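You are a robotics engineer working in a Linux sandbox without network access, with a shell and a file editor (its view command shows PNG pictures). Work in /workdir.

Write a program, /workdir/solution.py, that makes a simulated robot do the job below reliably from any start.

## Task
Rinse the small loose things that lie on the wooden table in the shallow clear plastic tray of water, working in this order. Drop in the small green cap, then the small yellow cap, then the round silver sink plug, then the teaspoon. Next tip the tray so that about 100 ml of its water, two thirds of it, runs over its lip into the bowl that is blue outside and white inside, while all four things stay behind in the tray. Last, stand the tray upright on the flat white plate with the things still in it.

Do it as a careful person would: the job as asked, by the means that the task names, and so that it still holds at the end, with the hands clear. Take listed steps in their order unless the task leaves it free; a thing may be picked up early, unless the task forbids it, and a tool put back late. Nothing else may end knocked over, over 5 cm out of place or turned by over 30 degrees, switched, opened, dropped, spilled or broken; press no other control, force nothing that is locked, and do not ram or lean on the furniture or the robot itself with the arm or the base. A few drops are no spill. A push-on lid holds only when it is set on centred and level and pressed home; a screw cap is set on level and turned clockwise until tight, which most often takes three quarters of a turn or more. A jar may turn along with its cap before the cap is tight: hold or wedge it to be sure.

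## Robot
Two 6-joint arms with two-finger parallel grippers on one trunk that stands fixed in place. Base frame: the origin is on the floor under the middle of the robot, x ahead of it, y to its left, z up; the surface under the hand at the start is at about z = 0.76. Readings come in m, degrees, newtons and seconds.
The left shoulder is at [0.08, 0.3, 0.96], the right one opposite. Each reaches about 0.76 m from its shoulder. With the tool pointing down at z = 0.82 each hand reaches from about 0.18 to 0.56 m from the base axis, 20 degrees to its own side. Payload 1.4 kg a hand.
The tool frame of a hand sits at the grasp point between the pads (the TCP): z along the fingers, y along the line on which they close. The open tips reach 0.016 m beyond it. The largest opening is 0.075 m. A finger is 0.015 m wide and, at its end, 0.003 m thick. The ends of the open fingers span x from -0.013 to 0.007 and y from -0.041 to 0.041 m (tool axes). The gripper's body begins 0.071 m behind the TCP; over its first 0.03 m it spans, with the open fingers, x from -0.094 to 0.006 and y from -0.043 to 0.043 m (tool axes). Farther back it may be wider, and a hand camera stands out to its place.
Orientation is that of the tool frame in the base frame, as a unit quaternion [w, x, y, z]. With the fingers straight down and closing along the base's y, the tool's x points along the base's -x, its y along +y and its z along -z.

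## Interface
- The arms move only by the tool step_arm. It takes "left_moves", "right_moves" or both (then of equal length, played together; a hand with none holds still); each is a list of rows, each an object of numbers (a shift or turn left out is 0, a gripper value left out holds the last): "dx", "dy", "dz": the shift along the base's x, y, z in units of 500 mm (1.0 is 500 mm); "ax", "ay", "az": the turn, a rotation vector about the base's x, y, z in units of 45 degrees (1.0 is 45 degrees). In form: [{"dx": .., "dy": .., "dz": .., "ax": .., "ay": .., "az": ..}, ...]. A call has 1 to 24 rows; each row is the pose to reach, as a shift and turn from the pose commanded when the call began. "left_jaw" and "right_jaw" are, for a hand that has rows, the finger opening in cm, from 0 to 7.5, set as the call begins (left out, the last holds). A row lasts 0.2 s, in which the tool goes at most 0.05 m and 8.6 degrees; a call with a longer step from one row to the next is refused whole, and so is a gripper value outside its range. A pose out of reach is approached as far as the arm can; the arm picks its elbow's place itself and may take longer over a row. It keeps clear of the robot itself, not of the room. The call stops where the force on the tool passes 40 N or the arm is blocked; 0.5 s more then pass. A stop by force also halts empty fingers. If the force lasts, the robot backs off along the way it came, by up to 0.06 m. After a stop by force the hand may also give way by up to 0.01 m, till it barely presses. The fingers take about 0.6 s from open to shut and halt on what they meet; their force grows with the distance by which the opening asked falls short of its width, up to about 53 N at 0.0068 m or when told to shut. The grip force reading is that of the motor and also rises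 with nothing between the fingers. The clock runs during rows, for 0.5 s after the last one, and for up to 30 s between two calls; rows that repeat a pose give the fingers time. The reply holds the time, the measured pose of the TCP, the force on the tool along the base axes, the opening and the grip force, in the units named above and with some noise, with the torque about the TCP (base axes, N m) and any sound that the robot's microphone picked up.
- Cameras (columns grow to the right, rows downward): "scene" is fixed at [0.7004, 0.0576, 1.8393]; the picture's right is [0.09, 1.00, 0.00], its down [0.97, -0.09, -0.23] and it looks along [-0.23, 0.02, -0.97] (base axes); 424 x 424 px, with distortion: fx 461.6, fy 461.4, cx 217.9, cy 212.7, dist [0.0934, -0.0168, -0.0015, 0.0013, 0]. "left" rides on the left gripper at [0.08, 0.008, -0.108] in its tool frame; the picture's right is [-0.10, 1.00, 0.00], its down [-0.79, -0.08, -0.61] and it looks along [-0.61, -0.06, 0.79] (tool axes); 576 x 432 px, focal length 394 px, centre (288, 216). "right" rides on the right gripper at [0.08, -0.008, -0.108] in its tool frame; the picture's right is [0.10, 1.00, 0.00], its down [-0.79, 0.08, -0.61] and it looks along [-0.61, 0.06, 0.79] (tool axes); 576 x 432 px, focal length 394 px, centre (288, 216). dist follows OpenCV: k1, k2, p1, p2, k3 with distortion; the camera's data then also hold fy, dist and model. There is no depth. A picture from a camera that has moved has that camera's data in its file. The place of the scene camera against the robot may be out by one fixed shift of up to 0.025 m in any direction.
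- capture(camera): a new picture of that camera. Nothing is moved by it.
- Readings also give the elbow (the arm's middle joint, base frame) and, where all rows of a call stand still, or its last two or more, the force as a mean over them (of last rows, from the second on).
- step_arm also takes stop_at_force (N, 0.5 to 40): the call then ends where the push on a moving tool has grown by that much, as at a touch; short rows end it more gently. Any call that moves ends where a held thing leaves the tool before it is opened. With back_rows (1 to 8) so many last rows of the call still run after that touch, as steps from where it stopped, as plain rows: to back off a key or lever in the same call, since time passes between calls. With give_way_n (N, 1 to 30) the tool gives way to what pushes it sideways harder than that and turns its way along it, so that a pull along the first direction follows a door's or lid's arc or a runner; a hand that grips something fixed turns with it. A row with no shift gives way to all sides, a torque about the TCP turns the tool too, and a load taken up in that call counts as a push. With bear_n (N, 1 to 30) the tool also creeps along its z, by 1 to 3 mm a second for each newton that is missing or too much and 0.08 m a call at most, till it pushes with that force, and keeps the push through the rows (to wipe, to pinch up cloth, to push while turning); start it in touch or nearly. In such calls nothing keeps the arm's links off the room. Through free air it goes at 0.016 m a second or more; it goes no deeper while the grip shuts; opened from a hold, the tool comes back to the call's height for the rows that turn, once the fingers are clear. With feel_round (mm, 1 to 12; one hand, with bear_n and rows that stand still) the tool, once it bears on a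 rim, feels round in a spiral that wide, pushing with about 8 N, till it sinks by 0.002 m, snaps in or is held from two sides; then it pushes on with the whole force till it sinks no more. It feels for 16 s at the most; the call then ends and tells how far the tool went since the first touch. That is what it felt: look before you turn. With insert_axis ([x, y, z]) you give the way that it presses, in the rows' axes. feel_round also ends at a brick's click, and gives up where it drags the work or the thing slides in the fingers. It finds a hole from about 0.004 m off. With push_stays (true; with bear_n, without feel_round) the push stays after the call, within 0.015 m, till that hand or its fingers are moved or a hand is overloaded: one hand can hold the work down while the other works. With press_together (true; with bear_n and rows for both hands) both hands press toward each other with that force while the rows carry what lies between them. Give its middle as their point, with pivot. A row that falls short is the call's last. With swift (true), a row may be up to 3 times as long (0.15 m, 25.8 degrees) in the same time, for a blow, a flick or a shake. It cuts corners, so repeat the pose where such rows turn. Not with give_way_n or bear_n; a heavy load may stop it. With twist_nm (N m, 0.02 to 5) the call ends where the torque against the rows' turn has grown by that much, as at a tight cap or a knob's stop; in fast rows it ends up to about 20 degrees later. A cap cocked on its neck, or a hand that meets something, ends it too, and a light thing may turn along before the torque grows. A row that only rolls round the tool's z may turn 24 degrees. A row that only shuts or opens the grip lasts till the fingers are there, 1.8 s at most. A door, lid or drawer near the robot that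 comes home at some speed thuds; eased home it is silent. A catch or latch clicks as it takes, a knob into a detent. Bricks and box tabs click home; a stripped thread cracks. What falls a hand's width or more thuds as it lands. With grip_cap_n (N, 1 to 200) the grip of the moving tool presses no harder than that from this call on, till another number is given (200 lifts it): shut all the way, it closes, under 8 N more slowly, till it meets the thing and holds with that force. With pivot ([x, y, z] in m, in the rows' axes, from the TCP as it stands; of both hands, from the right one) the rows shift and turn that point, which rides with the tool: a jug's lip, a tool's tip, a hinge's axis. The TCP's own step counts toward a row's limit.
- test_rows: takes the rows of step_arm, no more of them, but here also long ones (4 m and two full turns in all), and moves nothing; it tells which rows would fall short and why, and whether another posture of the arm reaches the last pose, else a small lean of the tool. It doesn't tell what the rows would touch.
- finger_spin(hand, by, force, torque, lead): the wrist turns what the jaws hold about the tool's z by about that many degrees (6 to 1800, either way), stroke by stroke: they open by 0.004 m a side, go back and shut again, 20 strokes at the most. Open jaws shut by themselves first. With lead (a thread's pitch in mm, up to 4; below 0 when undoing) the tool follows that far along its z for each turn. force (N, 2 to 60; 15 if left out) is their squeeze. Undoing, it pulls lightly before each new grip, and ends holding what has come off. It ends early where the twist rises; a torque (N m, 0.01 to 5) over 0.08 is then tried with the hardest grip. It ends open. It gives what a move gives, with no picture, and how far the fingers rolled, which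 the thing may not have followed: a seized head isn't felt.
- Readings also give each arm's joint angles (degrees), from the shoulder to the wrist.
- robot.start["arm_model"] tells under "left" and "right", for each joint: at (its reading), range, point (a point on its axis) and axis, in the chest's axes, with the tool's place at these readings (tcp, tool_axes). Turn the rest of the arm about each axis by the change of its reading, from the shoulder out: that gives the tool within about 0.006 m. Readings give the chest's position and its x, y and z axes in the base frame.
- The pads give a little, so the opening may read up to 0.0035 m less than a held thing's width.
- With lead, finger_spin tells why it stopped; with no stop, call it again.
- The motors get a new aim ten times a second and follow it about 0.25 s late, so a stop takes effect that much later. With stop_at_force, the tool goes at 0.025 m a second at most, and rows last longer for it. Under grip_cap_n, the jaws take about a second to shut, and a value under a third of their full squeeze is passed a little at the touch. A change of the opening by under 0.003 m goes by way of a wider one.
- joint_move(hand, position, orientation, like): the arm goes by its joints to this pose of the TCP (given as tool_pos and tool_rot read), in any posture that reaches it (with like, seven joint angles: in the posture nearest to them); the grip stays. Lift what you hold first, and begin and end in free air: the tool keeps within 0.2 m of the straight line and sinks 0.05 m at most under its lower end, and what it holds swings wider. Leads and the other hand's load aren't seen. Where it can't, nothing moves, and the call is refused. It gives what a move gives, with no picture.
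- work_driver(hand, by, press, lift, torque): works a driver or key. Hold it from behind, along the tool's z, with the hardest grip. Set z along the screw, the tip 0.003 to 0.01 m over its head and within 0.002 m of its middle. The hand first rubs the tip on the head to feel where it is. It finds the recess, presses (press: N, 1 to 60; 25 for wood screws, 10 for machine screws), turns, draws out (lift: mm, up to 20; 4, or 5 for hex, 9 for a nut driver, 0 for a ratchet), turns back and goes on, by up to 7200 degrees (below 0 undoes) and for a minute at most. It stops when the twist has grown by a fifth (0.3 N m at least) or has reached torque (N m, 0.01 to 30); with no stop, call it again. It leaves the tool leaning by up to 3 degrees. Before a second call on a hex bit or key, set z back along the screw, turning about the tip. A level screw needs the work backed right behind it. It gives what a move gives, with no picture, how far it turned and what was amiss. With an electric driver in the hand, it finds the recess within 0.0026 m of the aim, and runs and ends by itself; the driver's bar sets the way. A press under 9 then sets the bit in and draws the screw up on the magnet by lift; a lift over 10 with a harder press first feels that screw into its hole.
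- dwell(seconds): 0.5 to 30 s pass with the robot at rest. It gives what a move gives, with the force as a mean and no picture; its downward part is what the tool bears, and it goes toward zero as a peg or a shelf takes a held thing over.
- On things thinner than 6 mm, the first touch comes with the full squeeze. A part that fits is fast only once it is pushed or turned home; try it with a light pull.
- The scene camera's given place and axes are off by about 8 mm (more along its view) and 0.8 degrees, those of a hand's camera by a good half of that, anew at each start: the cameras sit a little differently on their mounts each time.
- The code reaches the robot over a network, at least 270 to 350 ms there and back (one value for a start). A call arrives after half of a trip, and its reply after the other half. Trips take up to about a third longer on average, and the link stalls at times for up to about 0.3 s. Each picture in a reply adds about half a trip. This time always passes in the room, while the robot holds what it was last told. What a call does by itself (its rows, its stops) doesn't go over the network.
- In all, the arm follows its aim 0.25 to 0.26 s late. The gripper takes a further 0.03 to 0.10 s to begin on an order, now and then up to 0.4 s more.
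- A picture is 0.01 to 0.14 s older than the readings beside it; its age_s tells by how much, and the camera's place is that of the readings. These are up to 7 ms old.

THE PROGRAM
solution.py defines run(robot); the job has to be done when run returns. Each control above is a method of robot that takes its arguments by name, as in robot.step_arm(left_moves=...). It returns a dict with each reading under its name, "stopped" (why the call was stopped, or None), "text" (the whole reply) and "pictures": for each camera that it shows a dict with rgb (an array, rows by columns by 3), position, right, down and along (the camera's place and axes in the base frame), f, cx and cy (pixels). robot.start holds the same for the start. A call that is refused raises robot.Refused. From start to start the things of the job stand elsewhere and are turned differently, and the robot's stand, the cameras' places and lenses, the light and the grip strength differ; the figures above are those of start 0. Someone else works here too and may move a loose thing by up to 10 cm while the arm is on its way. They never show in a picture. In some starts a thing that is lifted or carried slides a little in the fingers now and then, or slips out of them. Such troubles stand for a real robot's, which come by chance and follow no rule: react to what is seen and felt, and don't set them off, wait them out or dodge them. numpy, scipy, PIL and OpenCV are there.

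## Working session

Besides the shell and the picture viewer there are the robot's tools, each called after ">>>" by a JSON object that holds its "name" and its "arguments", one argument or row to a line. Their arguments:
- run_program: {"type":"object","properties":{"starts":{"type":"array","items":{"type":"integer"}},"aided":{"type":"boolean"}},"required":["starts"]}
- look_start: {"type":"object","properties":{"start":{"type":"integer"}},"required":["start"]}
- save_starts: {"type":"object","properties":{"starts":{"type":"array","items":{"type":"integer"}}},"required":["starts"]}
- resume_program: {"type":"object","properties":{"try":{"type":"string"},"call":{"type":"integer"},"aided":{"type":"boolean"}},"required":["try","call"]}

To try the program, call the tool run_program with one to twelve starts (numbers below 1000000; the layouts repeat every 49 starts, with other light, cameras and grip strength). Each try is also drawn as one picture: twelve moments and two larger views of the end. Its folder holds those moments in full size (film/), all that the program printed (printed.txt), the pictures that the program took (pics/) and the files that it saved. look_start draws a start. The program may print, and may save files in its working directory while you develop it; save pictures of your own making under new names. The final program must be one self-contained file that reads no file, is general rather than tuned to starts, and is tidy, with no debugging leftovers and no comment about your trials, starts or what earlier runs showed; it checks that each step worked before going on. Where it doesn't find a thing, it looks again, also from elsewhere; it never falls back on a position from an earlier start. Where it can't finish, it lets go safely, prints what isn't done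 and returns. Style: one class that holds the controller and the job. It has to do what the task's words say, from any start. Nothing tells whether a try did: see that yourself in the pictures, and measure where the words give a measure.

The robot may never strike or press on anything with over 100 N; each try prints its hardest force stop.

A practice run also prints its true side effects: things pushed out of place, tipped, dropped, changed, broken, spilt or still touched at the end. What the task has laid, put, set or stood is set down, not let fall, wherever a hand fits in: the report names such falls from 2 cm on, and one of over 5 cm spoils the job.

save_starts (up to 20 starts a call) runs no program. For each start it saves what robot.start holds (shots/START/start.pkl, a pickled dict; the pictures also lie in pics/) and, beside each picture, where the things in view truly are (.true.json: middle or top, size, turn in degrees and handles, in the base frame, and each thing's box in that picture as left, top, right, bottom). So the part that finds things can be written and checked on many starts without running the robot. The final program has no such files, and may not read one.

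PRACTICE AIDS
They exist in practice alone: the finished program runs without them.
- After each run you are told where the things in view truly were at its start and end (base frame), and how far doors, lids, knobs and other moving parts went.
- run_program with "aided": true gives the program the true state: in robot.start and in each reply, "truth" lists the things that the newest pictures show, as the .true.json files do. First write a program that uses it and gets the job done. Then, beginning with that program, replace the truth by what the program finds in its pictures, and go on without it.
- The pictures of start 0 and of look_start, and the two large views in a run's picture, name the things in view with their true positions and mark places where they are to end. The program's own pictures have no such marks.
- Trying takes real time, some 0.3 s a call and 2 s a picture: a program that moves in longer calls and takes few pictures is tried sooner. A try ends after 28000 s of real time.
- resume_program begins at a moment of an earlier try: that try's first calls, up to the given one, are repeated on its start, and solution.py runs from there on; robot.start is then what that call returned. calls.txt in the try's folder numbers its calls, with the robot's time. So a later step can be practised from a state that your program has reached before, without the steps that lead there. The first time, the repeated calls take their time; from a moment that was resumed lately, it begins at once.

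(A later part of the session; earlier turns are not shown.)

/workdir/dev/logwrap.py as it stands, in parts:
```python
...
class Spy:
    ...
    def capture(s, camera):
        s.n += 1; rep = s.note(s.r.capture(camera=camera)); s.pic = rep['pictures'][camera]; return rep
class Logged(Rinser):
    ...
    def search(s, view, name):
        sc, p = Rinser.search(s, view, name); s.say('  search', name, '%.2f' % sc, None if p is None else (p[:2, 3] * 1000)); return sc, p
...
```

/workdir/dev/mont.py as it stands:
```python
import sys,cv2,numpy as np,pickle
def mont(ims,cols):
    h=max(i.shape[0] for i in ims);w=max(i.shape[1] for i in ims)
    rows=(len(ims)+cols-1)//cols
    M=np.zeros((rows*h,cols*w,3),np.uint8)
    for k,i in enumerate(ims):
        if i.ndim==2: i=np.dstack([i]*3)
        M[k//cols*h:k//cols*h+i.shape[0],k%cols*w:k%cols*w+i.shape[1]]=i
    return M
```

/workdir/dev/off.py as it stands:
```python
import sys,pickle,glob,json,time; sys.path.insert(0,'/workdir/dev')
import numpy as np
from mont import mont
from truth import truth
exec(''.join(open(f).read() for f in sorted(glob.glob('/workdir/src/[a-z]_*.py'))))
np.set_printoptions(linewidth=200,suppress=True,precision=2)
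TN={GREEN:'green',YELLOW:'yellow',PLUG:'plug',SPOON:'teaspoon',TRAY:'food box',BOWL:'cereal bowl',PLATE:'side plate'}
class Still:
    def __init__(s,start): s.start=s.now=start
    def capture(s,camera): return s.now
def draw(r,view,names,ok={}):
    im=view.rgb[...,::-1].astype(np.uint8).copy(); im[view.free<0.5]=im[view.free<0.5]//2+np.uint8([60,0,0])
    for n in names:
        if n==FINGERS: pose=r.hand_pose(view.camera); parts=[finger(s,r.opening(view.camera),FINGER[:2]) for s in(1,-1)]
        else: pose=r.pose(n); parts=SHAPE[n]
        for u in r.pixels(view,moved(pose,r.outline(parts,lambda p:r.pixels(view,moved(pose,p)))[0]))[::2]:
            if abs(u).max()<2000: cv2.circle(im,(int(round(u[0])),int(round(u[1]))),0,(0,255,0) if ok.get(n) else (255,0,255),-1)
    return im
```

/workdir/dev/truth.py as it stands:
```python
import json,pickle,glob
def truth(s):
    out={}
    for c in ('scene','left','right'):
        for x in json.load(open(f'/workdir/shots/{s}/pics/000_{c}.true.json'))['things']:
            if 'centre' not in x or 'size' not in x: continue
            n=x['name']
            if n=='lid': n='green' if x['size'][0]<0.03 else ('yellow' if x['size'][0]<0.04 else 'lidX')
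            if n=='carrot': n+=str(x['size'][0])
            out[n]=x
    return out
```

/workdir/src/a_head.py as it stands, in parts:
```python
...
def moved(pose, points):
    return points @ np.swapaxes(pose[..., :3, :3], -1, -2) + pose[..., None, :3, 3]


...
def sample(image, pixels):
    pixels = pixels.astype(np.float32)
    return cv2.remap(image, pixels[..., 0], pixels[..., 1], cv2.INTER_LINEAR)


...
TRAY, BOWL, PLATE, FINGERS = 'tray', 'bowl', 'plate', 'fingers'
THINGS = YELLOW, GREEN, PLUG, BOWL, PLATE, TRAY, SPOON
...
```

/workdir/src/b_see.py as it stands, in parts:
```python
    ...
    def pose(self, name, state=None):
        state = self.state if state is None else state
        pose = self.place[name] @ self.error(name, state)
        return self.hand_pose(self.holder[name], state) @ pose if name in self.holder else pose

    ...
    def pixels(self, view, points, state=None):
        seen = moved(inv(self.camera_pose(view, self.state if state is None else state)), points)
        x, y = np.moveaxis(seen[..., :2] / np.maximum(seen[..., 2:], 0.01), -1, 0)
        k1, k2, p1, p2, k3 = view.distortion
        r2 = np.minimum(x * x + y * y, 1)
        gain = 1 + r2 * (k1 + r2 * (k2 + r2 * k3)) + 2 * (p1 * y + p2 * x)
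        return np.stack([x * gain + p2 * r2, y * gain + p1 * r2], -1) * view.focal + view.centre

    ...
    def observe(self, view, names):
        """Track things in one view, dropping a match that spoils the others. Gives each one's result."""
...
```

>>> {"name": "run_program", "arguments": {
  "starts": [0,3,8,9,14,24],
  "aided": true
}}

```text
start 0: the program crashed; ended at 323 s after 161 calls; force stops 0; side effects: food box is still touched; picture: runs/013_start0/film.png
truly, at the start (base frame, m): lid middle [0.57, -0.01, 0.765], turned -180.0 degrees; food box top [0.528, 0.114, 0.764], turned -22.0 degrees; lid middle [0.47, -0.01, 0.766], turned -180.0 degrees; plug middle [0.487, -0.201, 0.773], turned 62.0 degrees; teaspoon middle [0.607, -0.127, 0.767], turned -96.0 degrees; food box middle [0.528, 0.114, 0.79], turned -22.0 degrees; cereal bowl middle [0.463, 0.304, 0.794], turned -158.0 degrees; side plate middle [0.68, 0.33, 0.77], turned -180.0 degrees; carrot middle [0.72, -0.37, 0.778], turned -80.0 degrees; ginger root middle [0.71, 0.15, 0.774], turned -110.0 degrees; rice cake pack middle [0.7, -0.1, 0.784], turned -175.0 degrees; film tail middle [0.69, 0.012, 0.771], turned to -0.0 degrees (shut 0.0, open -110.0)
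truly, at the end (base frame, m): food box top [0.672, 0.33, 0.779], turned -21.0 degrees; lid middle [0.72, 0.304, 0.783], turned -176.0 degrees; plug middle [0.681, 0.328, 0.799], turned 72.0 degrees; teaspoon middle [0.678, 0.343, 0.794], turned 159.0 degrees; food box middle [0.674, 0.33, 0.806], turned -21.0 degrees; cereal bowl middle [0.463, 0.304, 0.794], turned -158.0 degrees; side plate middle [0.68, 0.33, 0.77], turned -180.0 degrees; ginger root middle [0.71, 0.15, 0.774], turned -110.0 degrees; tomato middle [0.866, 0.244, 0.785], turned -79.0 degrees; cucumber middle [0.67, 0.655, 0.783], turned -88.0 degrees; tomato middle [0.872, 0.166, 0.786], turned -34.0 degrees; carrot middle [0.74, 0.69, 0.776], turned -86.0 degrees; black plastic bag middle [0.89, 0.551, 0.79]; film tail middle [0.69, 0.012, 0.771], turned to -0.0 degrees (shut 0.0, open -110.0); pink plastic bag middle [0.915, 0.17, 0.78]; tomato middle [0.943, 0.214, 0.785], turned -74.0 degrees
truly, parts that move: film tail turns from 0 (shut) to -110 (open) degrees: -0 at the start, -0 to -0 on the way, -0 at the end
Done.
Traceback (most recent call last):
  File "solution.py", line 954, in run
    if DUMP and r.poured: r.dump()
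                          ~~~~~~^^
  File "solution.py", line 946, in dump
    p = s.best_way(TRAY, (at[:, None] @ tipped(np.array([0, 45, 95])), np.zeros(36))) @ inv(tipped(0))
        ~~~~~~~~~~^^^^^^^^^^^^^^^^^^^^^^^^^^^^^^^^^^^^^^^^^^^^^^^^^^^^^^^^^^^^^^^^^^^
  File "solution.py", line 578, in best_way
    raise Hitch(f'the place for the {name} is out of reach')
RuntimeError: the place for the tray is out of reach

start 3: the program ran to its end; ended at 308 s after 151 calls; force stops 0; side effects: food box tipped; spilled 43 ml or g; food box is still touched; something was spilt; sink run sink drain1 plug does not stay where it was left; picture: runs/013_start3/film.png
truly, at the start (base frame, m): lid middle [0.62, -0.11, 0.765], turned -180.0 degrees; food box top [0.521, 0.083, 0.764], turned -97.0 degrees; lid middle [0.52, -0.11, 0.766], turned -180.0 degrees; plug middle [0.531, -0.335, 0.773], turned -77.0 degrees; teaspoon middle [0.622, -0.275, 0.767], turned 78.0 degrees; food box middle [0.521, 0.083, 0.79], turned -97.0 degrees; cereal bowl middle [0.49, 0.295, 0.794], turned -169.0 degrees; side plate middle [0.73, 0.23, 0.77], turned -180.0 degrees; rice cake pack middle [0.75, -0.2, 0.784], turned -175.0 degrees; film tail middle [0.74, -0.088, 0.771], turned to -0.0 degrees (shut 0.0, open -110.0); cucumber middle [0.72, 0.555, 0.783], turned -88.0 degrees; carrot middle [0.77, -0.47, 0.778], turned -80.0 degrees
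truly, at the end (base frame, m): food box top [0.489, 0.016, 0.969], turned 94.0 degrees; lid middle [0.503, 0.019, 0.915], turned 149.0 degrees; plug middle [0.502, 0.048, 0.926], turned -24.0 degrees; teaspoon middle [0.52, 0.041, 0.958], turned 77.0 degrees; food box middle [0.497, 0.04, 0.967], turned 94.0 degrees; cereal bowl middle [0.49, 0.295, 0.794], turned -169.0 degrees; side plate middle [0.729, 0.23, 0.77], turned 180.0 degrees; ginger root middle [0.76, 0.05, 0.774], turned -110.0 degrees; film tail middle [0.74, -0.088, 0.771], turned to -0.0 degrees (shut 0.0, open -110.0); rice cake pack middle [0.75, -0.2, 0.784], turned -175.0 degrees
truly, parts that move: film tail turns from 0 (shut) to -110 (open) degrees: -0 at the start, -0 to -0 on the way, -0 at the end
Done.

start 8: the program crashed; ended at 348 s after 165 calls; force stops 0; side effects: food box is still touched; picture: runs/013_start8/film.png
truly, at the start (base frame, m): lid middle [0.67, -0.11, 0.765], turned -180.0 degrees; food box top [0.554, 0.01, 0.764], turned -18.0 degrees; lid middle [0.57, -0.11, 0.766], turned -180.0 degrees; plug middle [0.616, -0.253, 0.773], turned 180.0 degrees; teaspoon middle [0.715, -0.22, 0.767], turned 92.0 degrees; food box middle [0.554, 0.01, 0.79], turned -18.0 degrees; cereal bowl middle [0.551, 0.247, 0.794], turned 45.0 degrees; side plate middle [0.78, 0.23, 0.77], turned -180.0 degrees; rice cake pack middle [0.8, -0.2, 0.784], turned -175.0 degrees
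truly, at the end (base frame, m): food box top [0.782, 0.23, 0.811], turned 20.0 degrees; plug middle [0.765, 0.226, 0.829], turned -87.0 degrees; teaspoon middle [0.771, 0.243, 0.827], turned 19.0 degrees; food box middle [0.777, 0.229, 0.837], turned 20.0 degrees; cereal bowl middle [0.551, 0.247, 0.794], turned 45.0 degrees; side plate middle [0.78, 0.23, 0.77], turned 180.0 degrees; ginger root middle [0.81, 0.05, 0.774], turned -110.0 degrees; tomato middle [0.966, 0.144, 0.785], turned -79.0 degrees; tomato middle [0.972, 0.066, 0.786], turned -34.0 degrees; film tail middle [0.79, -0.088, 0.771], turned to -0.0 degrees (shut 0.0, open -110.0); pink plastic bag middle [1.015, 0.07, 0.78]; tomato middle [1.043, 0.114, 0.785], turned -74.0 degrees; tomato middle [0.984, -0.011, 0.785], turned 17.0 degrees; cucumber middle [0.77, 0.555, 0.783], turned -88.0 degrees; black plastic bag middle [0.99, 0.451, 0.79]; carrot middle [0.84, 0.59, 0.776], turned -86.0 degrees
truly, parts that move: film tail turns from 0 (shut) to -110 (open) degrees: -0 at the start, -0 to -0 on the way, -0 at the end
Done.
Traceback (most recent call last):
  File "solution.py", line 954, in run
    if DUMP and r.poured: r.dump()
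                          ~~~~~~^^
  File "solution.py", line 946, in dump
    p = s.best_way(TRAY, (at[:, None] @ tipped(np.array([0, 45, 95])), np.zeros(36))) @ inv(tipped(0))
        ~~~~~~~~~~^^^^^^^^^^^^^^^^^^^^^^^^^^^^^^^^^^^^^^^^^^^^^^^^^^^^^^^^^^^^^^^^^^^
  File "solution.py", line 578, in best_way
    raise Hitch(f'the place for the {name} is out of reach')
RuntimeError: the place for the tray is out of reach

start 9: the program ran to its end; ended at 339 s after 159 calls; force stops 0; side effects: food box tipped; sink run sink drain1 plug on the floor; teaspoon on the floor; spilled 39 ml or g; food box is still touched; something was spilt; picture: runs/013_start9/film.png
truly, at the start (base frame, m): lid middle [0.62, 0.04, 0.765], turned -180.0 degrees; food box top [0.498, 0.218, 0.764], turned 178.0 degrees; lid middle [0.52, 0.04, 0.766], turned -180.0 degrees; plug middle [0.486, -0.203, 0.773], turned -58.0 degrees; teaspoon middle [0.612, -0.12, 0.767], turned 99.0 degrees; food box middle [0.498, 0.218, 0.79], turned 178.0 degrees; cereal bowl middle [0.484, 0.382, 0.794], turned -174.0 degrees; side plate middle [0.73, 0.38, 0.77], turned -180.0 degrees; ginger root middle [0.76, 0.2, 0.774], turned -110.0 degrees; carrot middle [0.77, -0.32, 0.778], turned -80.0 degrees; film tail middle [0.74, 0.062, 0.771], turned to -0.0 degrees (shut 0.0, open -110.0); rice cake pack middle [0.75, -0.05, 0.784], turned -175.0 degrees
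truly, at the end (base frame, m): lid middle [0.615, 0.349, 0.766], turned -145.0 degrees; food box middle [0.477, 0.17, 0.966], turned 140.0 degrees; cereal bowl middle [0.484, 0.382, 0.794], turned -174.0 degrees; side plate middle [0.728, 0.379, 0.77], turned 179.0 degrees; ginger root middle [0.76, 0.2, 0.774], turned -110.0 degrees; film tail middle [0.74, 0.062, 0.771], turned to -0.0 degrees (shut 0.0, open -110.0)
truly, parts that move: film tail turns from 0 (shut) to -110 (open) degrees: -0 at the start, -0 to -0 on the way, -0 at the end
Done.

start 14: the program ran to its end; ended at 365 s after 185 calls; force stops 0; side effects: food box tipped; spilled 39 ml or g; food box is still touched; something was spilt; picture: runs/013_start14/film.png
truly, at the start (base frame, m): lid middle [0.62, -0.11, 0.765], turned -180.0 degrees; food box top [0.524, 0.041, 0.764], turned -25.0 degrees; lid middle [0.52, -0.11, 0.766], turned -180.0 degrees; plug middle [0.532, -0.286, 0.773], turned -2.0 degrees; teaspoon middle [0.514, -0.17, 0.767], turned -6.0 degrees; food box middle [0.524, 0.041, 0.79], turned -25.0 degrees; cereal bowl middle [0.538, 0.212, 0.794], turned 178.0 degrees; side plate middle [0.73, 0.23, 0.77], turned -180.0 degrees; rice cake pack middle [0.75, -0.2, 0.784], turned -175.0 degrees; film tail middle [0.74, -0.088, 0.771], turned to -0.0 degrees (shut 0.0, open -110.0); cucumber middle [0.72, 0.555, 0.783], turned -88.0 degrees; carrot middle [0.77, -0.47, 0.778], turned -80.0 degrees
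truly, at the end (base frame, m): lid middle [0.471, -0.025, 0.908], turned -60.0 degrees; food box top [0.476, -0.029, 0.965], turned -105.0 degrees; plug middle [0.501, 0.005, 0.916], turned 72.0 degrees; teaspoon middle [0.559, 0.05, 0.765], turned 151.0 degrees; food box middle [0.492, -0.008, 0.963], turned -105.0 degrees; cereal bowl middle [0.538, 0.212, 0.794], turned 178.0 degrees; side plate middle [0.73, 0.23, 0.77], turned 180.0 degrees; ginger root middle [0.76, 0.05, 0.774], turned -110.0 degrees; film tail middle [0.74, -0.088, 0.771], turned to -0.0 degrees (shut 0.0, open -110.0); rice cake pack middle [0.75, -0.2, 0.784], turned -175.0 degrees
truly, parts that move: film tail turns from 0 (shut) to -110 (open) degrees: -0 at the start, -0 to -0 on the way, -0 at the end
Done.

start 24: the program crashed; ended at 323 s after 154 calls; force stops 0; side effects: food box is still touched; picture: runs/013_start24/film.png
truly, at the start (base frame, m): lid middle [0.67, -0.01, 0.765], turned -180.0 degrees; food box top [0.552, 0.151, 0.764], turned -152.0 degrees; lid middle [0.57, -0.01, 0.766], turned -180.0 degrees; plug middle [0.517, -0.249, 0.773], turned 166.0 degrees; teaspoon middle [0.638, -0.117, 0.767], turned -101.0 degrees; food box middle [0.552, 0.151, 0.79], turned -152.0 degrees; cereal bowl middle [0.543, 0.356, 0.794], turned -31.0 degrees; side plate middle [0.785, 0.33, 0.77], turned -1.0 degrees
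truly, at the end (base frame, m): food box top [0.785, 0.325, 0.774], turned -153.0 degrees; plug middle [0.813, 0.342, 0.799], turned -91.0 degrees; teaspoon middle [0.781, 0.339, 0.791], turned -151.0 degrees; food box middle [0.785, 0.326, 0.8], turned -153.0 degrees; cereal bowl middle [0.543, 0.356, 0.794], turned -31.0 degrees; side plate middle [0.785, 0.33, 0.77], turned -1.0 degrees; ginger root middle [0.81, 0.15, 0.774], turned -110.0 degrees; tomato middle [0.966, 0.244, 0.785], turned -79.0 degrees; tomato middle [0.972, 0.166, 0.786], turned -34.0 degrees; film tail middle [0.79, 0.012, 0.771], turned to -0.0 degrees (shut 0.0, open -110.0); pink plastic bag middle [1.015, 0.17, 0.78]; tomato middle [0.984, 0.089, 0.785], turned 17.0 degrees; tomato middle [1.043, 0.214, 0.785], turned -74.0 degrees; tomato middle [1.052, 0.132, 0.786], turned 116.0 degrees; cucumber middle [0.77, 0.655, 0.783], turned -88.0 degrees; black plastic bag middle [0.99, 0.551, 0.79]
truly, parts that move: film tail turns from 0 (shut) to -110 (open) degrees: -0 at the start, -0 to -0 on the way, -0 at the end
Done.
Traceback (most recent call last):
  File "solution.py", line 954, in run
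    if DUMP and r.poured: r.dump()
                          ~~~~~~^^
  File "solution.py", line 943, in dump
    s.set_jaw(hand, 0.012); s.set_jaw(hand, 0, 5, grip_cap_n=200); s.put(TRAY, in_hand, NUDGED, hand); s.load = 0.65
    ~~~~~~~~~^^^^^^^^^^^^^
  File "solution.py", line 915, in set_jaw
    Rinser.set_jaw(s, hand, jaw, *a, **k)
    ~~~~~~~~~~~~~~^^^^^^^^^^^^^^^^^^^^^^^
  File "solution.py", line 597, in set_jaw
    self.send(hand, np.array([self.command[hand]] * rows), jaw, **options)
    ~~~~~~~~~^^^^^^^^^^^^^^^^^^^^^^^^^^^^^^^^^^^^^^^^^^^^^^^^^^^^^^^^^^^^^
  File "solution.py", line 911, in send
    try: Rinser.send(s, hand, poses, jaw, **k)
         ~~~~~~~~~~~^^^^^^^^^^^^^^^^^^^^^^^^^^
  File "solution.py", line 594, in send
    raise Hitch(trouble)
RuntimeError: stopped in row 3 (left hand): the held thing left the tool; the commanded pose is now the measured one
```

```bash
cd /workdir; cat runs/013_start0/out.txt | grep -v '^ *File\|^    [a-z~]'
```

```text
  3   4.3   search yellow cap 0.98 [478. -14.]
  3   4.3   search green cap 0.98 [578. -14.]
  3   4.3   search plate 0.99 [686. 326.]
  3   4.3   search bowl 0.98 [470. 298.]
  3   4.3   search tray 0.97 [534. 108.]
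  3   4.3   search plug 0.94 [ 496. -206.]
  3   4.3   search teaspoon 0.82 [ 616. -130.]
  3   4.3 look scene yel99 gre99 pla99 bow99 tra99 plu80 tea92
  5  12.5 look left fin77 yel99 gre99 plu99 bow-- pla-- tra96 tea--
  7  16.1 look left fin80 yel-- gre91 plu-- bow-- pla-- tra56 tea84
  9  19.3 look left fin78 yel99 gre99 plu97 bow-- pla-- tra-- tea79
 11  23.8 look left fin78 yel96 gre99 plu-- bow-- pla-- tra88 tea71
 14  31.1 look right fin88 yel99 gre99 plu-- bow-- pla-- tra89 tea66
 16  34.7 look right fin81 yel-- gre99 plu93 bow-- pla69 tra92 tea70
 18  38.0 look right fin81 yel99 gre99 plu-- bow65 pla99 tra79 tea60
 20  42.6 look right fin85 yel96 gre99 plu99 bow-- pla-- tra96 tea77
 22  46.6 look scene yel99 gre99 plu80 bow99 pla99 tra99 tea89
 22  46.6 GRIP green cap right q [27. 62. 61. 26. -8. -6.] real 57
 25  53.5 look right yel-- gre99 plu-- bow-- pla97 tra-- tea--
 25  53.5 still green cap True [ 2.4 -1.6  0.5] -> [ 1.3 -0.7  0.5]
 28  58.6 settle r [ 4.4 -0.6 36.3] -> 3 [ 1.5  1.8 -0. ] [-0.1  0.1 -0. ]
 29  62.2 shut 0.0264 16.0
 34  73.5 look right yel-- plu-- bow86 pla99 tra-- tea--
 35  73.5 look scene yel99 plu80 bow92 pla99 tra99 tea89
 35  73.5 still tray True [ 2.2 -1.6  0.5] y-0 -> [ 2.1 -1.5  0.5] y-1 held [ 1.4 -3.8 -1.2] tilt 0
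 37  77.5 settle r [ 1.  -1.8 13.3] -> 2 [-1.   1.4 -1.1] [0.1 0.1 0.1]
 38  80.3 settle r [-1.   1.4 20.9] -> 1 [ 0.8 -0.  -2.9] [-0.   0.2 -0.2]
 43  89.8 look scene yel99 plu83 bow99 pla99 tra99 tea91
 43  89.8    tray [0.528, 0.114, 0.79] yaw -22.0 tilt 0 | gr[31. -4.  9.] t0
 43  89.8 GRIP yellow cap left q [-39.  51.  76.  28.  -2.  -5.] real 100
 46  96.7 look left yel98 plu77 bow-- pla-- tra-- tea53
 46  96.7 still yellow cap True [ 2.4 -1.9  0.5] -> [ 2.2 -1.5  0.5]
 47  99.4 settle l [ 4.  -1.4 41.1] -> 1 [-1.2  0.9 -1. ] [0.3 0.2 0.1]
 48 103.0 shut 0.0307 15.5
 53 111.2 look left plu-- bow-- pla-- tra-- tea73
 54 111.2 look scene plu80 bow96 pla99 tra-- tea87
 54 111.2    tray [0.528, 0.114, 0.79] yaw -22.0 tilt 0 | gr[31. -4.  9.] t0 ye[-44.   5.  82.] t0
 54 111.2 still tray False [ 2.1 -1.5  0.5] y-1 -> [ 2.2 -1.5  0.5] y-1 held [ 4.3  0.5 -0.2] tilt 0
 57 116.5 look scene plu78 bow99 pla99 tra99 tea86
 57 116.5    tray [0.528, 0.114, 0.79] yaw -22.0 tilt 0 | gr[31. -4.  9.] t0
 60 121.1 look left plu-- bow-- pla-- tra-- tea66
 61 121.1 look scene plu80 bow96 pla99 tra-- tea86
 61 121.1    tray [0.528, 0.114, 0.79] yaw -22.0 tilt 0 | gr[31. -4.  9.] t0 ye[-45.   4.  82.] t0
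 61 121.1 still tray True [ 2.4 -1.5  0.5] y-0 -> [ 2.4 -1.5  0.5] y-0 held [3.9 1.  0.5] tilt 0
 62 123.8 settle l [-0.1 -1.3 16. ] -> 1 [-0.4  0.5 -0.5] [-0.3  0.4 -0. ]
 63 125.4 settle l [-0.4  0.5 21.5] -> 1 [1.9 0.2 0.3] [-0.3  0.1  0.1]
 68 133.9 look scene plu80 bow99 pla99 tra99 tea90
 68 133.9    tray [0.528, 0.114, 0.79] yaw -22.0 tilt 0 | gr[31. -4. 10.] t1 ye[-45.  10.  10.] t0
 68 133.9 GRIP plug right q [  5.  37. 103.  21. -29. -44.] real 164
 71 140.1 look right plu87 bow99 pla95 tra55 tea45
 71 140.1 still plug True [ 3.2 -1.5  0.5] -> [ 5.7 -0.4  0.5]
 72 143.3 settle r [ 3.9  0.1 42.5] -> 1 [-0.8  0.8 -0.7] [ 0.2  0.1 -0. ]
 73 146.6 shut 0.0194 20.5
 78 155.2 look right bow96 pla99 tra-- tea--
 79 155.2 look scene bow93 pla99 tra99 tea92
 79 155.2    tray [0.528, 0.114, 0.79] yaw -22.0 tilt 0 | gr[31. -4. 10.] t1 ye[-45.  10.  10.] t0 pl[-1.  4. 98.] t10
 79 155.2 still tray True [ 2.9 -1.5  0.5] y-1 -> [ 3.  -1.3  0.5] y-1 held [ 3.6 -0.1 -0.9] tilt 10
 81 159.3 settle r [ 0.5 -0.7 18.8] -> 2 [-1.4 -0.7 -4.5] [-0.1  0.7 -0.1]
 82 160.7 settle r [-1.4 -0.7 17.5] -> 1 [1.1 1.2 5. ] [ 0.3 -0.2  0.1]
 87 170.0 look scene bow99 pla99 tra99 tea92
 87 170.0    tray [0.528, 0.114, 0.79] yaw -22.0 tilt 0 | gr[31. -4. 10.] t1 ye[-49.  12.  10.] t0 pl[ 8. -0. 25.] t14
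 87 170.0 GRIP teaspoon right q [ 14.  66.  50.  46. -23. -63.] real 206
 90 177.2 look right bow-- pla79 tra65 teaXX
 91 177.2 look scene bow96 pla99 tra99 tea--
 91 177.2    tray [0.528, 0.114, 0.79] yaw -22.0 tilt 0 | gr[31. -4. 10.] t1 ye[-49.  12.  10.] t0 pl[ 8. -0. 25.] t14
 91 177.2 still teaspoon False [ 3.6 -1.7  0. ] y-0 -> [ 3.7 -1.8  0. ] y-0
 91 177.2 HITCH RuntimeError('the teaspoon has been moved')
 95 187.4 look scene bow99 pla99 tra99 tea92
 95 187.4    tray [0.528, 0.114, 0.79] yaw -22.0 tilt 0 | gr[31. -4. 10.] t1 ye[-49.  12.  10.] t0 pl[ 8. -0. 25.] t14
 95 187.4 GRIP teaspoon right q [ 14.  66.  50.  46. -23. -63.] real 228
 98 194.6 look right bow-- pla71 tra64 teaXX
 99 194.6 look scene bow97 pla99 tra99 tea93
 99 194.6    tray [0.528, 0.114, 0.79] yaw -22.0 tilt 0 | gr[31. -4. 10.] t1 ye[-49.  12.  10.] t0 pl[ 8. -0. 25.] t14
 99 194.6 still teaspoon True [ 3.7 -1.9  0. ] y-0 -> [ 3.8 -2.5  0. ] y-0
102 201.2 settle r [-1.8  1.7 38.2] -> 3 [1.1 0.7 1.9] [ 0.2 -0.3  0.1]
103 203.9 shut 0.005 32.6
109 216.8 look right bow-- pla-- tra--
110 216.8 look scene bow93 pla99 tra99
110 216.8    tray [0.528, 0.114, 0.79] yaw -22.0 tilt 0 | gr[31. -4. 10.] t1 ye[-49.  12.  10.] t0 pl[ 8. -0. 25.] t14 te[ -1. -12.  96.] t25 y0
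110 216.8 still tray True [ 3.  -1.2  0.5] y-0 -> [ 3.  -1.4  0.5] y-1 held [ 2.8  0.7 -0.2] y-0 tilt 25
111 219.3 settle r [ 0.8  0.8 17.2] -> 1 [-0.3 -0.7 -1.2] [-0.  -0.1 -0.2]
112 220.9 settle r [-0.3 -0.7 20.8] -> 1 [1.3 0.9 1.2] [-0.  -0.1 -0.2]
113 220.9    tray [0.528, 0.114, 0.79] yaw -22.0 tilt 0 | gr[31. -4. 10.] t1 ye[-49.  12.  10.] t0 pl[ 8. -0. 25.] t14 te[ -1. -12.  58.] t25 y0
116 224.9    tray [0.528, 0.114, 0.79] yaw -22.0 tilt 0 | gr[31. -4. 10.] t1 ye[-49.  12.  10.] t0 pl[ 8. -1. 27.] t8 te[ -1. -16.  23.] t26 y-1
119 231.4 look scene bow99 pla99 tra99
119 231.4    tray [0.528, 0.114, 0.79] yaw -22.0 tilt 0 | gr[31. -4. 10.] t1 ye[-49.  12.  10.] t0 pl[ 8. -1. 27.] t8 te[ -1. -16.  23.] t26 y-1
119 231.4 GRIP tray left q [-23.  30. 106.  28. -14. -88.] real 281
122 238.7 look left bow83 pla99 tra--
123 238.7 look scene bow90 pla99 tra99
123 238.7    tray [0.528, 0.114, 0.79] yaw -22.0 tilt 0 | gr[31. -4. 10.] t1 ye[-49.  12.  10.] t0 pl[ 8. -1. 27.] t8 te[ -1. -16.  23.] t26 y-1
123 238.7 still tray True [ 3.  -1.4  0.5] y-0 -> [ 2.9 -1.8  0.5] y-0
125 243.1 settle l [ 2.4 -2.2 36.8] -> 2 [-0.4 -0.8 -0.2] [0.  0.  0.1]
127 248.2 shut 0.0067 53.5
132 260.0 look scene bow92 pla99
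132 260.0    tray [0.464, 0.384, 0.89] yaw -90.0 tilt 1 | pl[-7.  2. 25.] t14 te[ 2. 16. 22.] t31 y178
132 260.0 still bowl True [ 2.7 -2.1  0. ] -> [ 2.7 -2.5  0. ] held [ 2.8 -0.9  1. ] y0 tilt 1
134 264.6    tray [0.463, 0.392, 0.898] yaw -89.0 tilt 30 | pl[-7.  1. 28.] t43 te[-2. 16. 23.] t48 y177
134 264.6 pitch 29.9 roll 0.2 lip [  1.    2.2 124.6] open 0.0067 real 365
136 269.9    tray [0.464, 0.384, 0.912] yaw -88.0 tilt 44 | pl[ 2.  1. 20.] t57 te[-7. 14. 21.] t49 y178
136 269.9 pitch 44.3 roll -0.4 lip [  1.5   1.  117.6] open 0.0067 real 408
138 274.8    tray [0.461, 0.373, 0.929] yaw -88.0 tilt 56 | pl[ 0.  1. 20.] t68 te[-9. 14. 23.] t61 y177
138 274.8 pitch 57.1 roll -0.3 lip [ -1.4   1.1 117.2] open 0.0067 real 457
145 293.3 look scene bow91 pla99
145 293.3    tray [0.678, 0.331, 0.835] yaw -20.0 tilt 2 | gr[-23.  -3.   8.] t2 pl[ 9. -0. 24.] t12 te[ 2. 13. 18.] t7 y179
145 293.3 still plate True [ 2.8 -0.9  0. ] -> [ 2.8 -1.1  0. ] held [ 3.6 -1.7 -2. ] y0 tilt 2
146 295.5 settle l [-1.   0.5 27.1] -> 1 [-2.3  0.1 -1.3] [0.1 0.2 0. ]
153 304.8    tray [0.679, 0.33, 0.799] yaw -21.0 tilt 2 | gr[-25.  -3.  44.] t2 ye[52. -8.  8.] t2 pl[ 7.  1. 24.] t15 te[ 0. 14. 18.] t10 y180
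155 309.1    tray [0.679, 0.33, 0.799] yaw -21.0 tilt 2 | gr[-25.  -3.  44.] t2 ye[52. -8.  8.] t2 pl[ 7.  1. 24.] t15 te[ 0. 14. 18.] t10 y180
155 309.1 END real 566
158 316.6 settle l [-0.3  0.9 35.7] -> 1 [ 0.2 -0.6  1.5] [ 0.2 -0.   0.1]
160 320.3 shut 0.0065 53.5
161 322.7 Traceback (most recent call last):
                          ~~~~~~^^
        ~~~~~~~~~~^^^^^^^^^^^^^^^^^^^^^^^^^^^^^^^^^^^^^^^^^^^^^^^^^^^^^^^^^^^^^^^^^^^
RuntimeError: the place for the tray is out of reach
```

View /workdir/runs/013_start0/film.png

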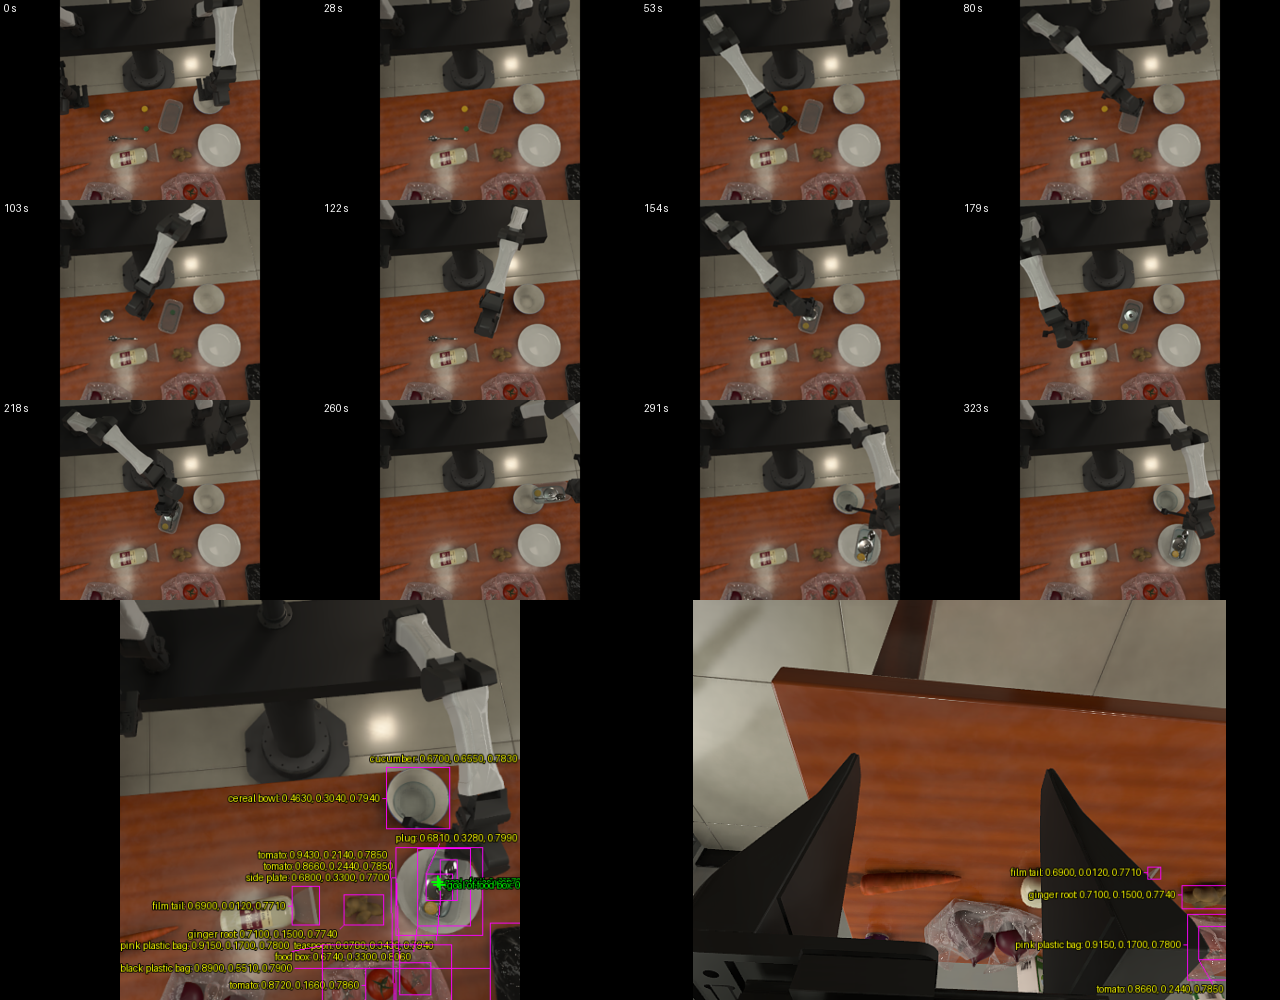

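```bash
cd /workdir; cat > dev/brief.py <<'E'
import sys,glob,re
for d in sorted(glob.glob('/workdir/runs/%s*'%sys.argv[1]),key=lambda d:int(d.split('start')[1])):
    L=open(d+'/out.txt').read().split('\n'); print('==',d.split('/')[-1]); last=None
    for i,l in enumerate(L):
        if re.search('HITCH|SEND|False|END|Error|NOTE',l) or ('search' in l and i>8): print(l[:170])
        elif '   tray [' in l and 'te[' in l and len(sys.argv)>2:
            k=l.split('tilt')[1]
            if k!=last and not re.search(r'te\[[^]]* (\d\d\d|[6-9]\d)\.\]',l): print(l[:10],'tilt',re.sub(r'\.| (?= )','',k))
            last=k
        elif 'pitch 5' in l: print(l)
E
python3 dev/brief.py 013 v | grep -v "^RuntimeError" | sed -n '/start3/,$p'
```

```text
== 013_start3
 50 104.3 still tray False [-10.1  -2.9   0.5] y0 -> [-10.1  -2.5   0.5] y0 held [-8.8  1.3 -0.9] tilt 10
 64 129.6   search plug 0.91 [ 520. -336.]
 98 193.2  tilt  0 | gr[-26 -0 9] t0 ye[46 -0 10] t0 pl[-0 0 30] t2 te[ 4 -14 58] t24 y1
101 197.1  tilt  0 | gr[-26 -0 9] t0 ye[45 -0 11] t1 pl[-1 -0 30] t2 te[ 1 -15 26] t6 y2
104 203.8  tilt  0 | gr[-26 -0 9] t0 ye[45 -0 11] t0 pl[-1 -0 30] t2 te[ 2 -15 26] t5 y2
115 224.3  tilt  1 | pl[-1 0 29] t2 te[ 1 -15 25] t5 y1
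117 229.0  tilt  30 | pl[-1 -0 29] t29 te[ -1 -15 25] t30 y2
119 234.3  tilt  44 | pl[-1 -0 30] t42 te[ -1 -15 26] t44 y3
121 239.3  tilt  57 | pl[-0 1 30] t55 te[ -1 -15 27] t57 y4
121 239.3 pitch 57.3 roll 0.6 lip [  1.8  -0.8 116.6] open 0.0064 real 500
127 256.0  tilt  1 | gr[-23 0 9] t1 pl[ 0 1 30] t3 te[ 2 -15 26] t4 y2
135 268.9  tilt  0 | gr[24 2 53] t1 pl[-1 -1 29] t2 te[-2 15 26] t4 y182
137 273.3 END real 585
151 304.3  tilt  95 | ye[ 21 5 -22] t100 pl[ -7 5 -11] t103 te[ 1 23 21] t79 y163
== 013_start8
 22  51.1   search tray 0.87 [550.   8.]
 22  51.1   search plug 0.71 [ 616. -248.]
 35  76.5 still tray False [-1.6  1.7  0.5] y-0 -> [-1.5  2.1  0.5] y-0 held [-1.8  0.9  1.8] tilt 10
 38  82.4   search tray 0.87 [552.   8.]
 50 103.9   search tray 0.87 [552.   8.]
 50 103.9   search plug 0.70 [ 614. -248.]
 69 140.1   search tray 0.85 [550.   8.]
 69 140.1   search plug 0.71 [ 614. -248.]
 90 179.8   search tray 0.85 [550.   8.]
 94 187.7 still teaspoon False [-0.1  2.5  0. ] y1 -> [-0.2  2.5  0. ] y1
 94 187.7 HITCH RuntimeError('the teaspoon has been moved')
 98 197.4   search tray 0.86 [552.   6.]
116 231.5  tilt  0 | gr[31 1 9] t0 ye[-29 6 10] t0 pl[ 2 2 30] t2 te[ -1 -14 56] t104 y186
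119 235.5  tilt  0 | gr[36 1 9] t0 ye[-25 11 11] t0 pl[ 7 1 31] t7 te[ -0 -15 22] t21 y176
122 241.8   search tray 0.88 [552.   6.]
134 272.1  tilt  5 | pl[-8 -1 30] t6 te[-0 15 21] t21 y-3
136 276.9  tilt  34 | pl[-6 -0 34] t32 te[-3 16 22] t46 y-6
138 282.3  tilt  47 | pl[-4 -1 34] t46 te[-4 16 25] t62 y-10
140 287.4  tilt  58 | pl[-3 -2 34] t57 te[-4 15 26] t74 y-17
140 287.4 pitch 56.9 roll 1.2 lip [  1.1  -0.2 126.1] open 0.0066 real 470
146 304.7  tilt  9 | gr[-25 1 5] t9 pl[-1 0 25] t6 te[ 2 16 22] t6 y-3
154 319.3  tilt  3 | gr[-37 5 45] t9 pl[-1 -1 25] t17 te[ 1 16 21] t18 y-4
157 325.4  tilt  3 | gr[-37 5 45] t9 pl[-1 -1 25] t17 te[ 1 16 21] t17 y-4
157 325.4 END real 614
== 013_start9
 22  48.1   search bowl 0.65 [486. 384.]
 22  48.1   search tray 0.91 [500. 220.]
 35  74.8 still tray False [-2.9  2.1  0.5] y0 -> [-3.2  1.8  0.5] y0 held [-3.4  1.1  0.5] tilt 1
 49  98.8   search bowl 0.66 [484. 386.]
 49  98.8   search tray 0.90 [500. 220.]
 68 138.4   search bowl 0.64 [484. 386.]
 68 138.4   search tray 0.90 [500. 220.]
 88 179.6   search bowl 0.61 [484. 384.]
 88 179.6   search tray 0.91 [500. 220.]
105 210.8  tilt  0 | gr[46 2 10] t0 ye[-35 -8 10] t0 pl[ 1 0 26] t15 te[-5 15 54] t45 y178
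108 215.0  tilt  0 | gr[46 2 10] t0 ye[-32 -12 13] t9 pl[ 3 1 26] t16 te[-2 15 23] t17 y183
111 222.4   search bowl 0.65 [486. 384.]
111 222.4   search tray 0.90 [502. 218.]
111 222.4  tilt  0 | gr[-46 -2 10] t0 ye[32 12 13] t9 pl[-3 -1 26] t16 te[ 2 -15 23] t17 y3
123 253.1  tilt  2 | pl[ 3 2 25] t17 te[-2 14 22] t14 y182
125 258.0  tilt  31 | pl[ 7 2 22] t39 te[-3 14 21] t25 y182
127 263.4  tilt  45 | pl[ 4 2 20] t53 te[-6 15 22] t38 y182
129 268.5  tilt  57 | pl[ 2 3 19] t64 te[-8 14 23] t49 y183
129 268.5 pitch 56.9 roll 0.6 lip [  0.5  -0.4 117.2] open 0.0065 real 450
136 287.8  tilt  5 | ye[-20 -18 12] t13 pl[10 2 27] t14 te[ 2 15 21] t25 y182
144 300.6  tilt  2 | ye[22 17 13] t13 pl[-10 -1 25] t14 te[ 1 -14 19] t26 y3
146 305.1 END real 559
== 013_start14
 54 108.7 still tray False [-9.7  7.7  0.5] y1 -> [-9.5  7.6  0.5] y1 held [-8.3  7.9  0.6] tilt 9
 89 170.8 still teaspoon False [-7.9  7.4  0. ] y0 -> [-7.9  7.4  0. ] y0
 89 170.8 HITCH RuntimeError('the teaspoon has been moved')
100 192.9 HITCH RuntimeError('the teaspoon slipped out of the fingers')
107 201.8   search teaspoon 0.67 [ 458. -160.]
111 209.6 still teaspoon False [-7.9  7.1  0. ] y-0 -> [-7.9  7.1  0. ] y-0
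111 209.6 HITCH RuntimeError('the teaspoon has been moved')
130 241.6  tilt  0 | gr[33 -4 9] t0 ye[-32 -3 10] t0 pl[ 5 0 30] t2 te[ -2 -15 51] t37 y183
133 245.6  tilt  0 | gr[36 0 9] t0 ye[-29 -0 10] t0 pl[ 9 1 30] t2 te[ 0 -14 25] t3 y179
148 281.4  tilt  2 | pl[-9 -1 30] t1 te[ 0 15 24] t6 y-1
150 286.0  tilt  31 | pl[-4 -2 32] t29 te[-2 14 25] t33 y-2
152 291.1  tilt  44 | pl[-3 -1 32] t42 te[-3 15 25] t47 y-3
154 296.2  tilt  57 | pl[-3 -2 33] t55 te[-5 14 25] t60 y-4
154 296.2 pitch 57.5 roll 0.9 lip [  1.7  -1.5 118.1] open 0.0066 real 476
160 312.4  tilt  5 | gr[-25 1 7] t5 ye[31 -1 12] t5 pl[-4 -1 29] t7 te[ 2 15 24] t3 y-2
168 324.5  tilt  2 | gr[-29 3 37] t5 ye[26 0 42] t5 pl[-5 -2 29] t1 te[ 1 14 23] t16 y-3
170 329.0 END real 567
== 013_start24
 66 133.7 still plug False [ 1.3 -1.6  0.5] -> [ 1.7 92.3  0.5]
 66 133.7 HITCH RuntimeError('the plug has been moved')
 69 143.0   search plug 0.91 [ 520. -346.]
109 218.9  tilt  0 | gr[-27 -0 10] t1 ye[38 -2 11] t0 pl[-4 1 30] t2 te[ 1 15 27] t5 y178
124 254.1  tilt  4 | pl[-4 1 30] t2 te[ 2 15 27] t4 y178
126 259.1  tilt  33 | pl[-3 1 30] t31 te[-2 14 26] t32 y179
128 264.5  tilt  46 | pl[25 -1 4] t43 te[-1 13 23] t31 y180
130 269.8  tilt  60 | pl[18 -1 -1] t56 te[-3 13 24] t45 y181
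130 269.8 pitch 57.2 roll 0.6 lip [  2.2  -0.6 116.8] open 0.0067 real 438
137 289.3  tilt  8 | pl[33 1 34] t15 te[ 2 13 21] t20 y182
145 302.6  tilt  2 | pl[-34 0 29] t5 te[ -2 -13 21] t10 y1
148 308.9 END real 580
154 322.7 SEND RuntimeError('stopped in row 3 (left hand): the held thing left the tool; the commanded pose is now the measured one')
```

```bash
cd /workdir; cat > dev/snap.py <<'E'
from off import *
def load(run):
    return pickle.load(open(run+'/snaps.pkl','rb'))
def runs(pref): return sorted([d for p in pref.split(',') for d in glob.glob('/workdir/runs/%s*'%p) if glob.glob(d+'/snaps.pkl')],key=lambda d:(d.split('_')[0],int(d.split('start')[1])))
def revive(sn,cls=None):
    r=object.__new__(cls or Rinser); r.__dict__.update(pickle.loads(sn['me'])); p=dict(sn['pic']); p['rgb']=cv2.imdecode(p['rgb'],1)
    r.robot=Still({'pictures':{sn['camera']:p}}); r.reading=sn['reading']; return r
def raw(sn): return cv2.imdecode(sn['pic']['rgb'],1)[...,::-1].copy()
def label(im,t): im=np.ascontiguousarray(im); cv2.putText(im,t,(3,12),0,0.42,(0,255,255),1); return im
def ortho(r,v,pose,hx,hy,z,step=0.001):
    cells=np.moveaxis(np.mgrid[-hy:hy:step,-hx:hx:step],0,-1)[...,::-1]
    return np.uint8(np.clip(sample(v.rgb,r.pixels(v,moved(pose,np.insert(cells,2,z,-1)))),0,255))[...,::-1]
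E
cat > dev/v1.py <<'E'
from snap import *
ims=[]
for d in runs(sys.argv[1]):
    S,_=load(d); row={}
    for sn in S:
        if sn['camera']=='scene' and 'find' in sn['stack'] and 'get_bearings' not in sn['stack']:
            r=revive(sn); v=r.capture('scene'); row[len(r.in_tray)]=label(ortho(r,v,r.pose(TRAY),0.1,0.06,0.02,0.0008),d[-7:]+' %d'%sn['n'])
    sn=[x for x in S if x['stack'][-2]=='run'][-1]; r=revive(sn); v=r.capture('scene')
    row[5]=ortho(r,v,r.last_hold[1]@r.last_hold[2],0.1,0.06,0.02,0.0008); row[6]=ortho(r,v,r.pose(BOWL),0.085,0.075,0.025,0.001)
    ims+=[row.get(k,np.zeros((9,9,3),np.uint8)) for k in range(7)]
cv2.imwrite('m.png',mont(ims,7))
E
cd dev; python3 v1.py 013
```

```text
(no output)
```

View /workdir/dev/m.png

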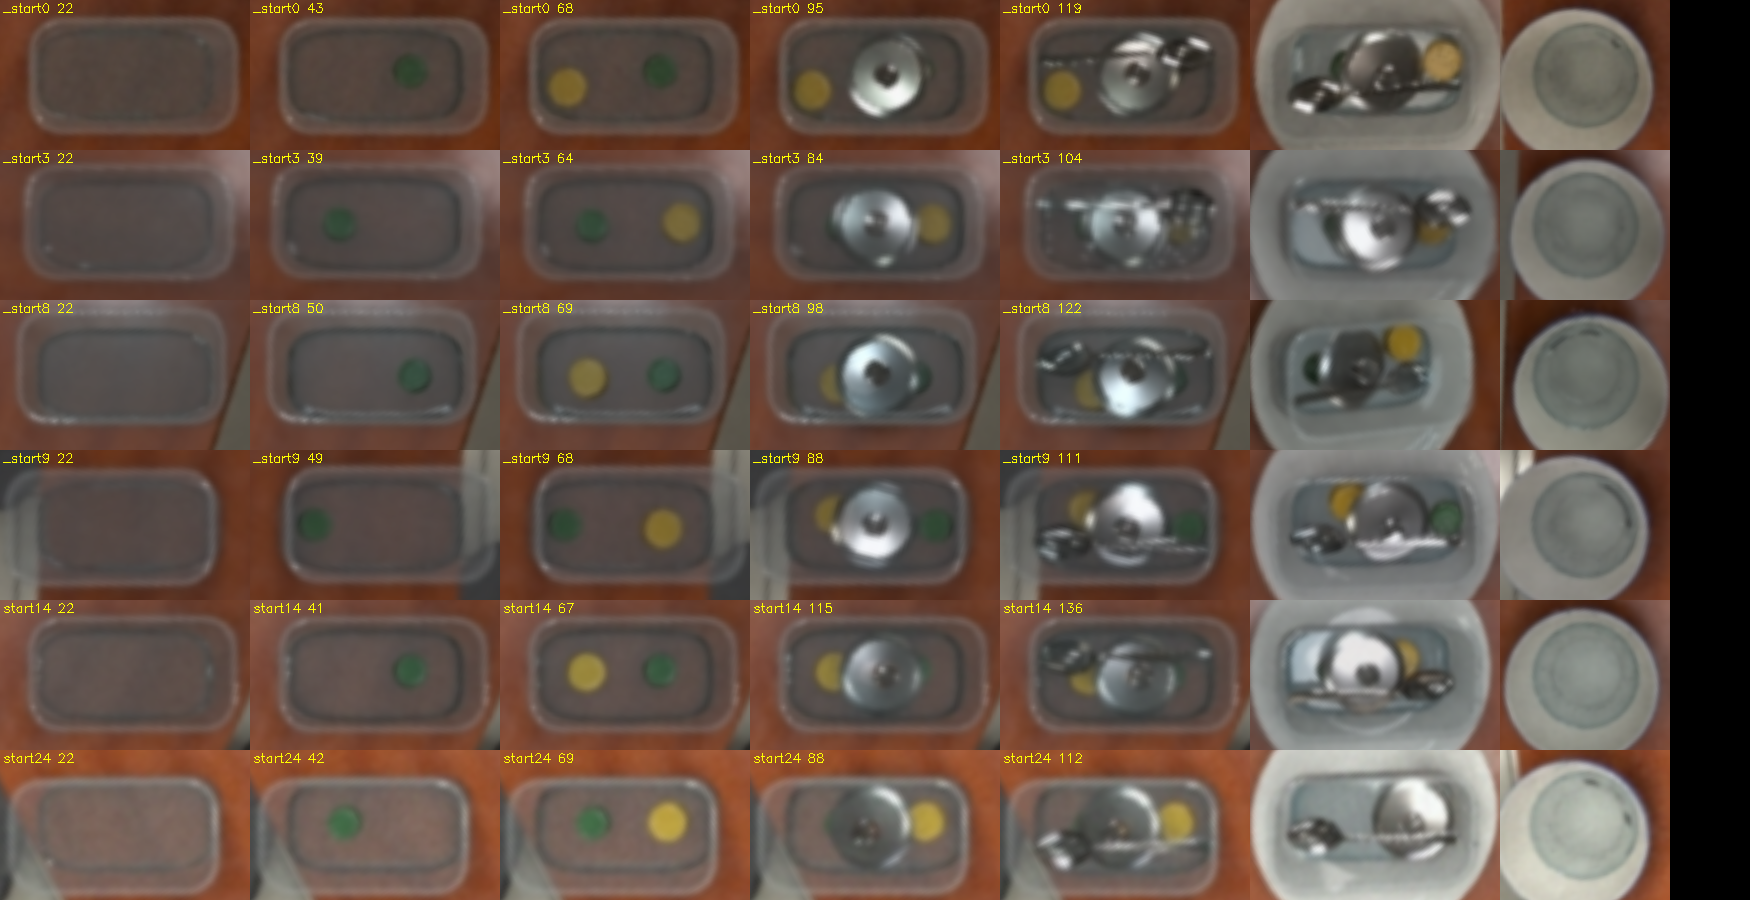

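```bash
cd /workdir/dev; cat > v2.py <<'E'
from snap import *
ims=[]
for a in sys.argv[3:]:
    d,ns=a.split(':'); S,_=load('/workdir/runs/'+d)
    for sn in S:
        if sn['n'] in eval(ns+','):
            r=revive(sn); v=r.capture(sn['camera']); names=[n for n in THINGS if n in r.place and n not in r.holder]
            ok=r.observe(v,names); im=draw(r,v,names+list(r.holder),ok)
            ims.append(label(im if sn['camera']=='scene' else im[::-1,::-1],d[4:]+' %d '%sn['n']+' '.join(n[:3]+('%d'%(100*x) if x is not None else '--') for n,x in ok.items())))
cv2.imwrite('m.png',cv2.resize(mont(ims,int(sys.argv[1])),None,fx=float(sys.argv[2]),fy=float(sys.argv[2]),interpolation=cv2.INTER_AREA))
E
python3 v2.py 4 0.85 013_start0:71,90,53,54 013_start8:34,35,93,94 013_start14:88,89,110,111
```

```text
(no output)
```

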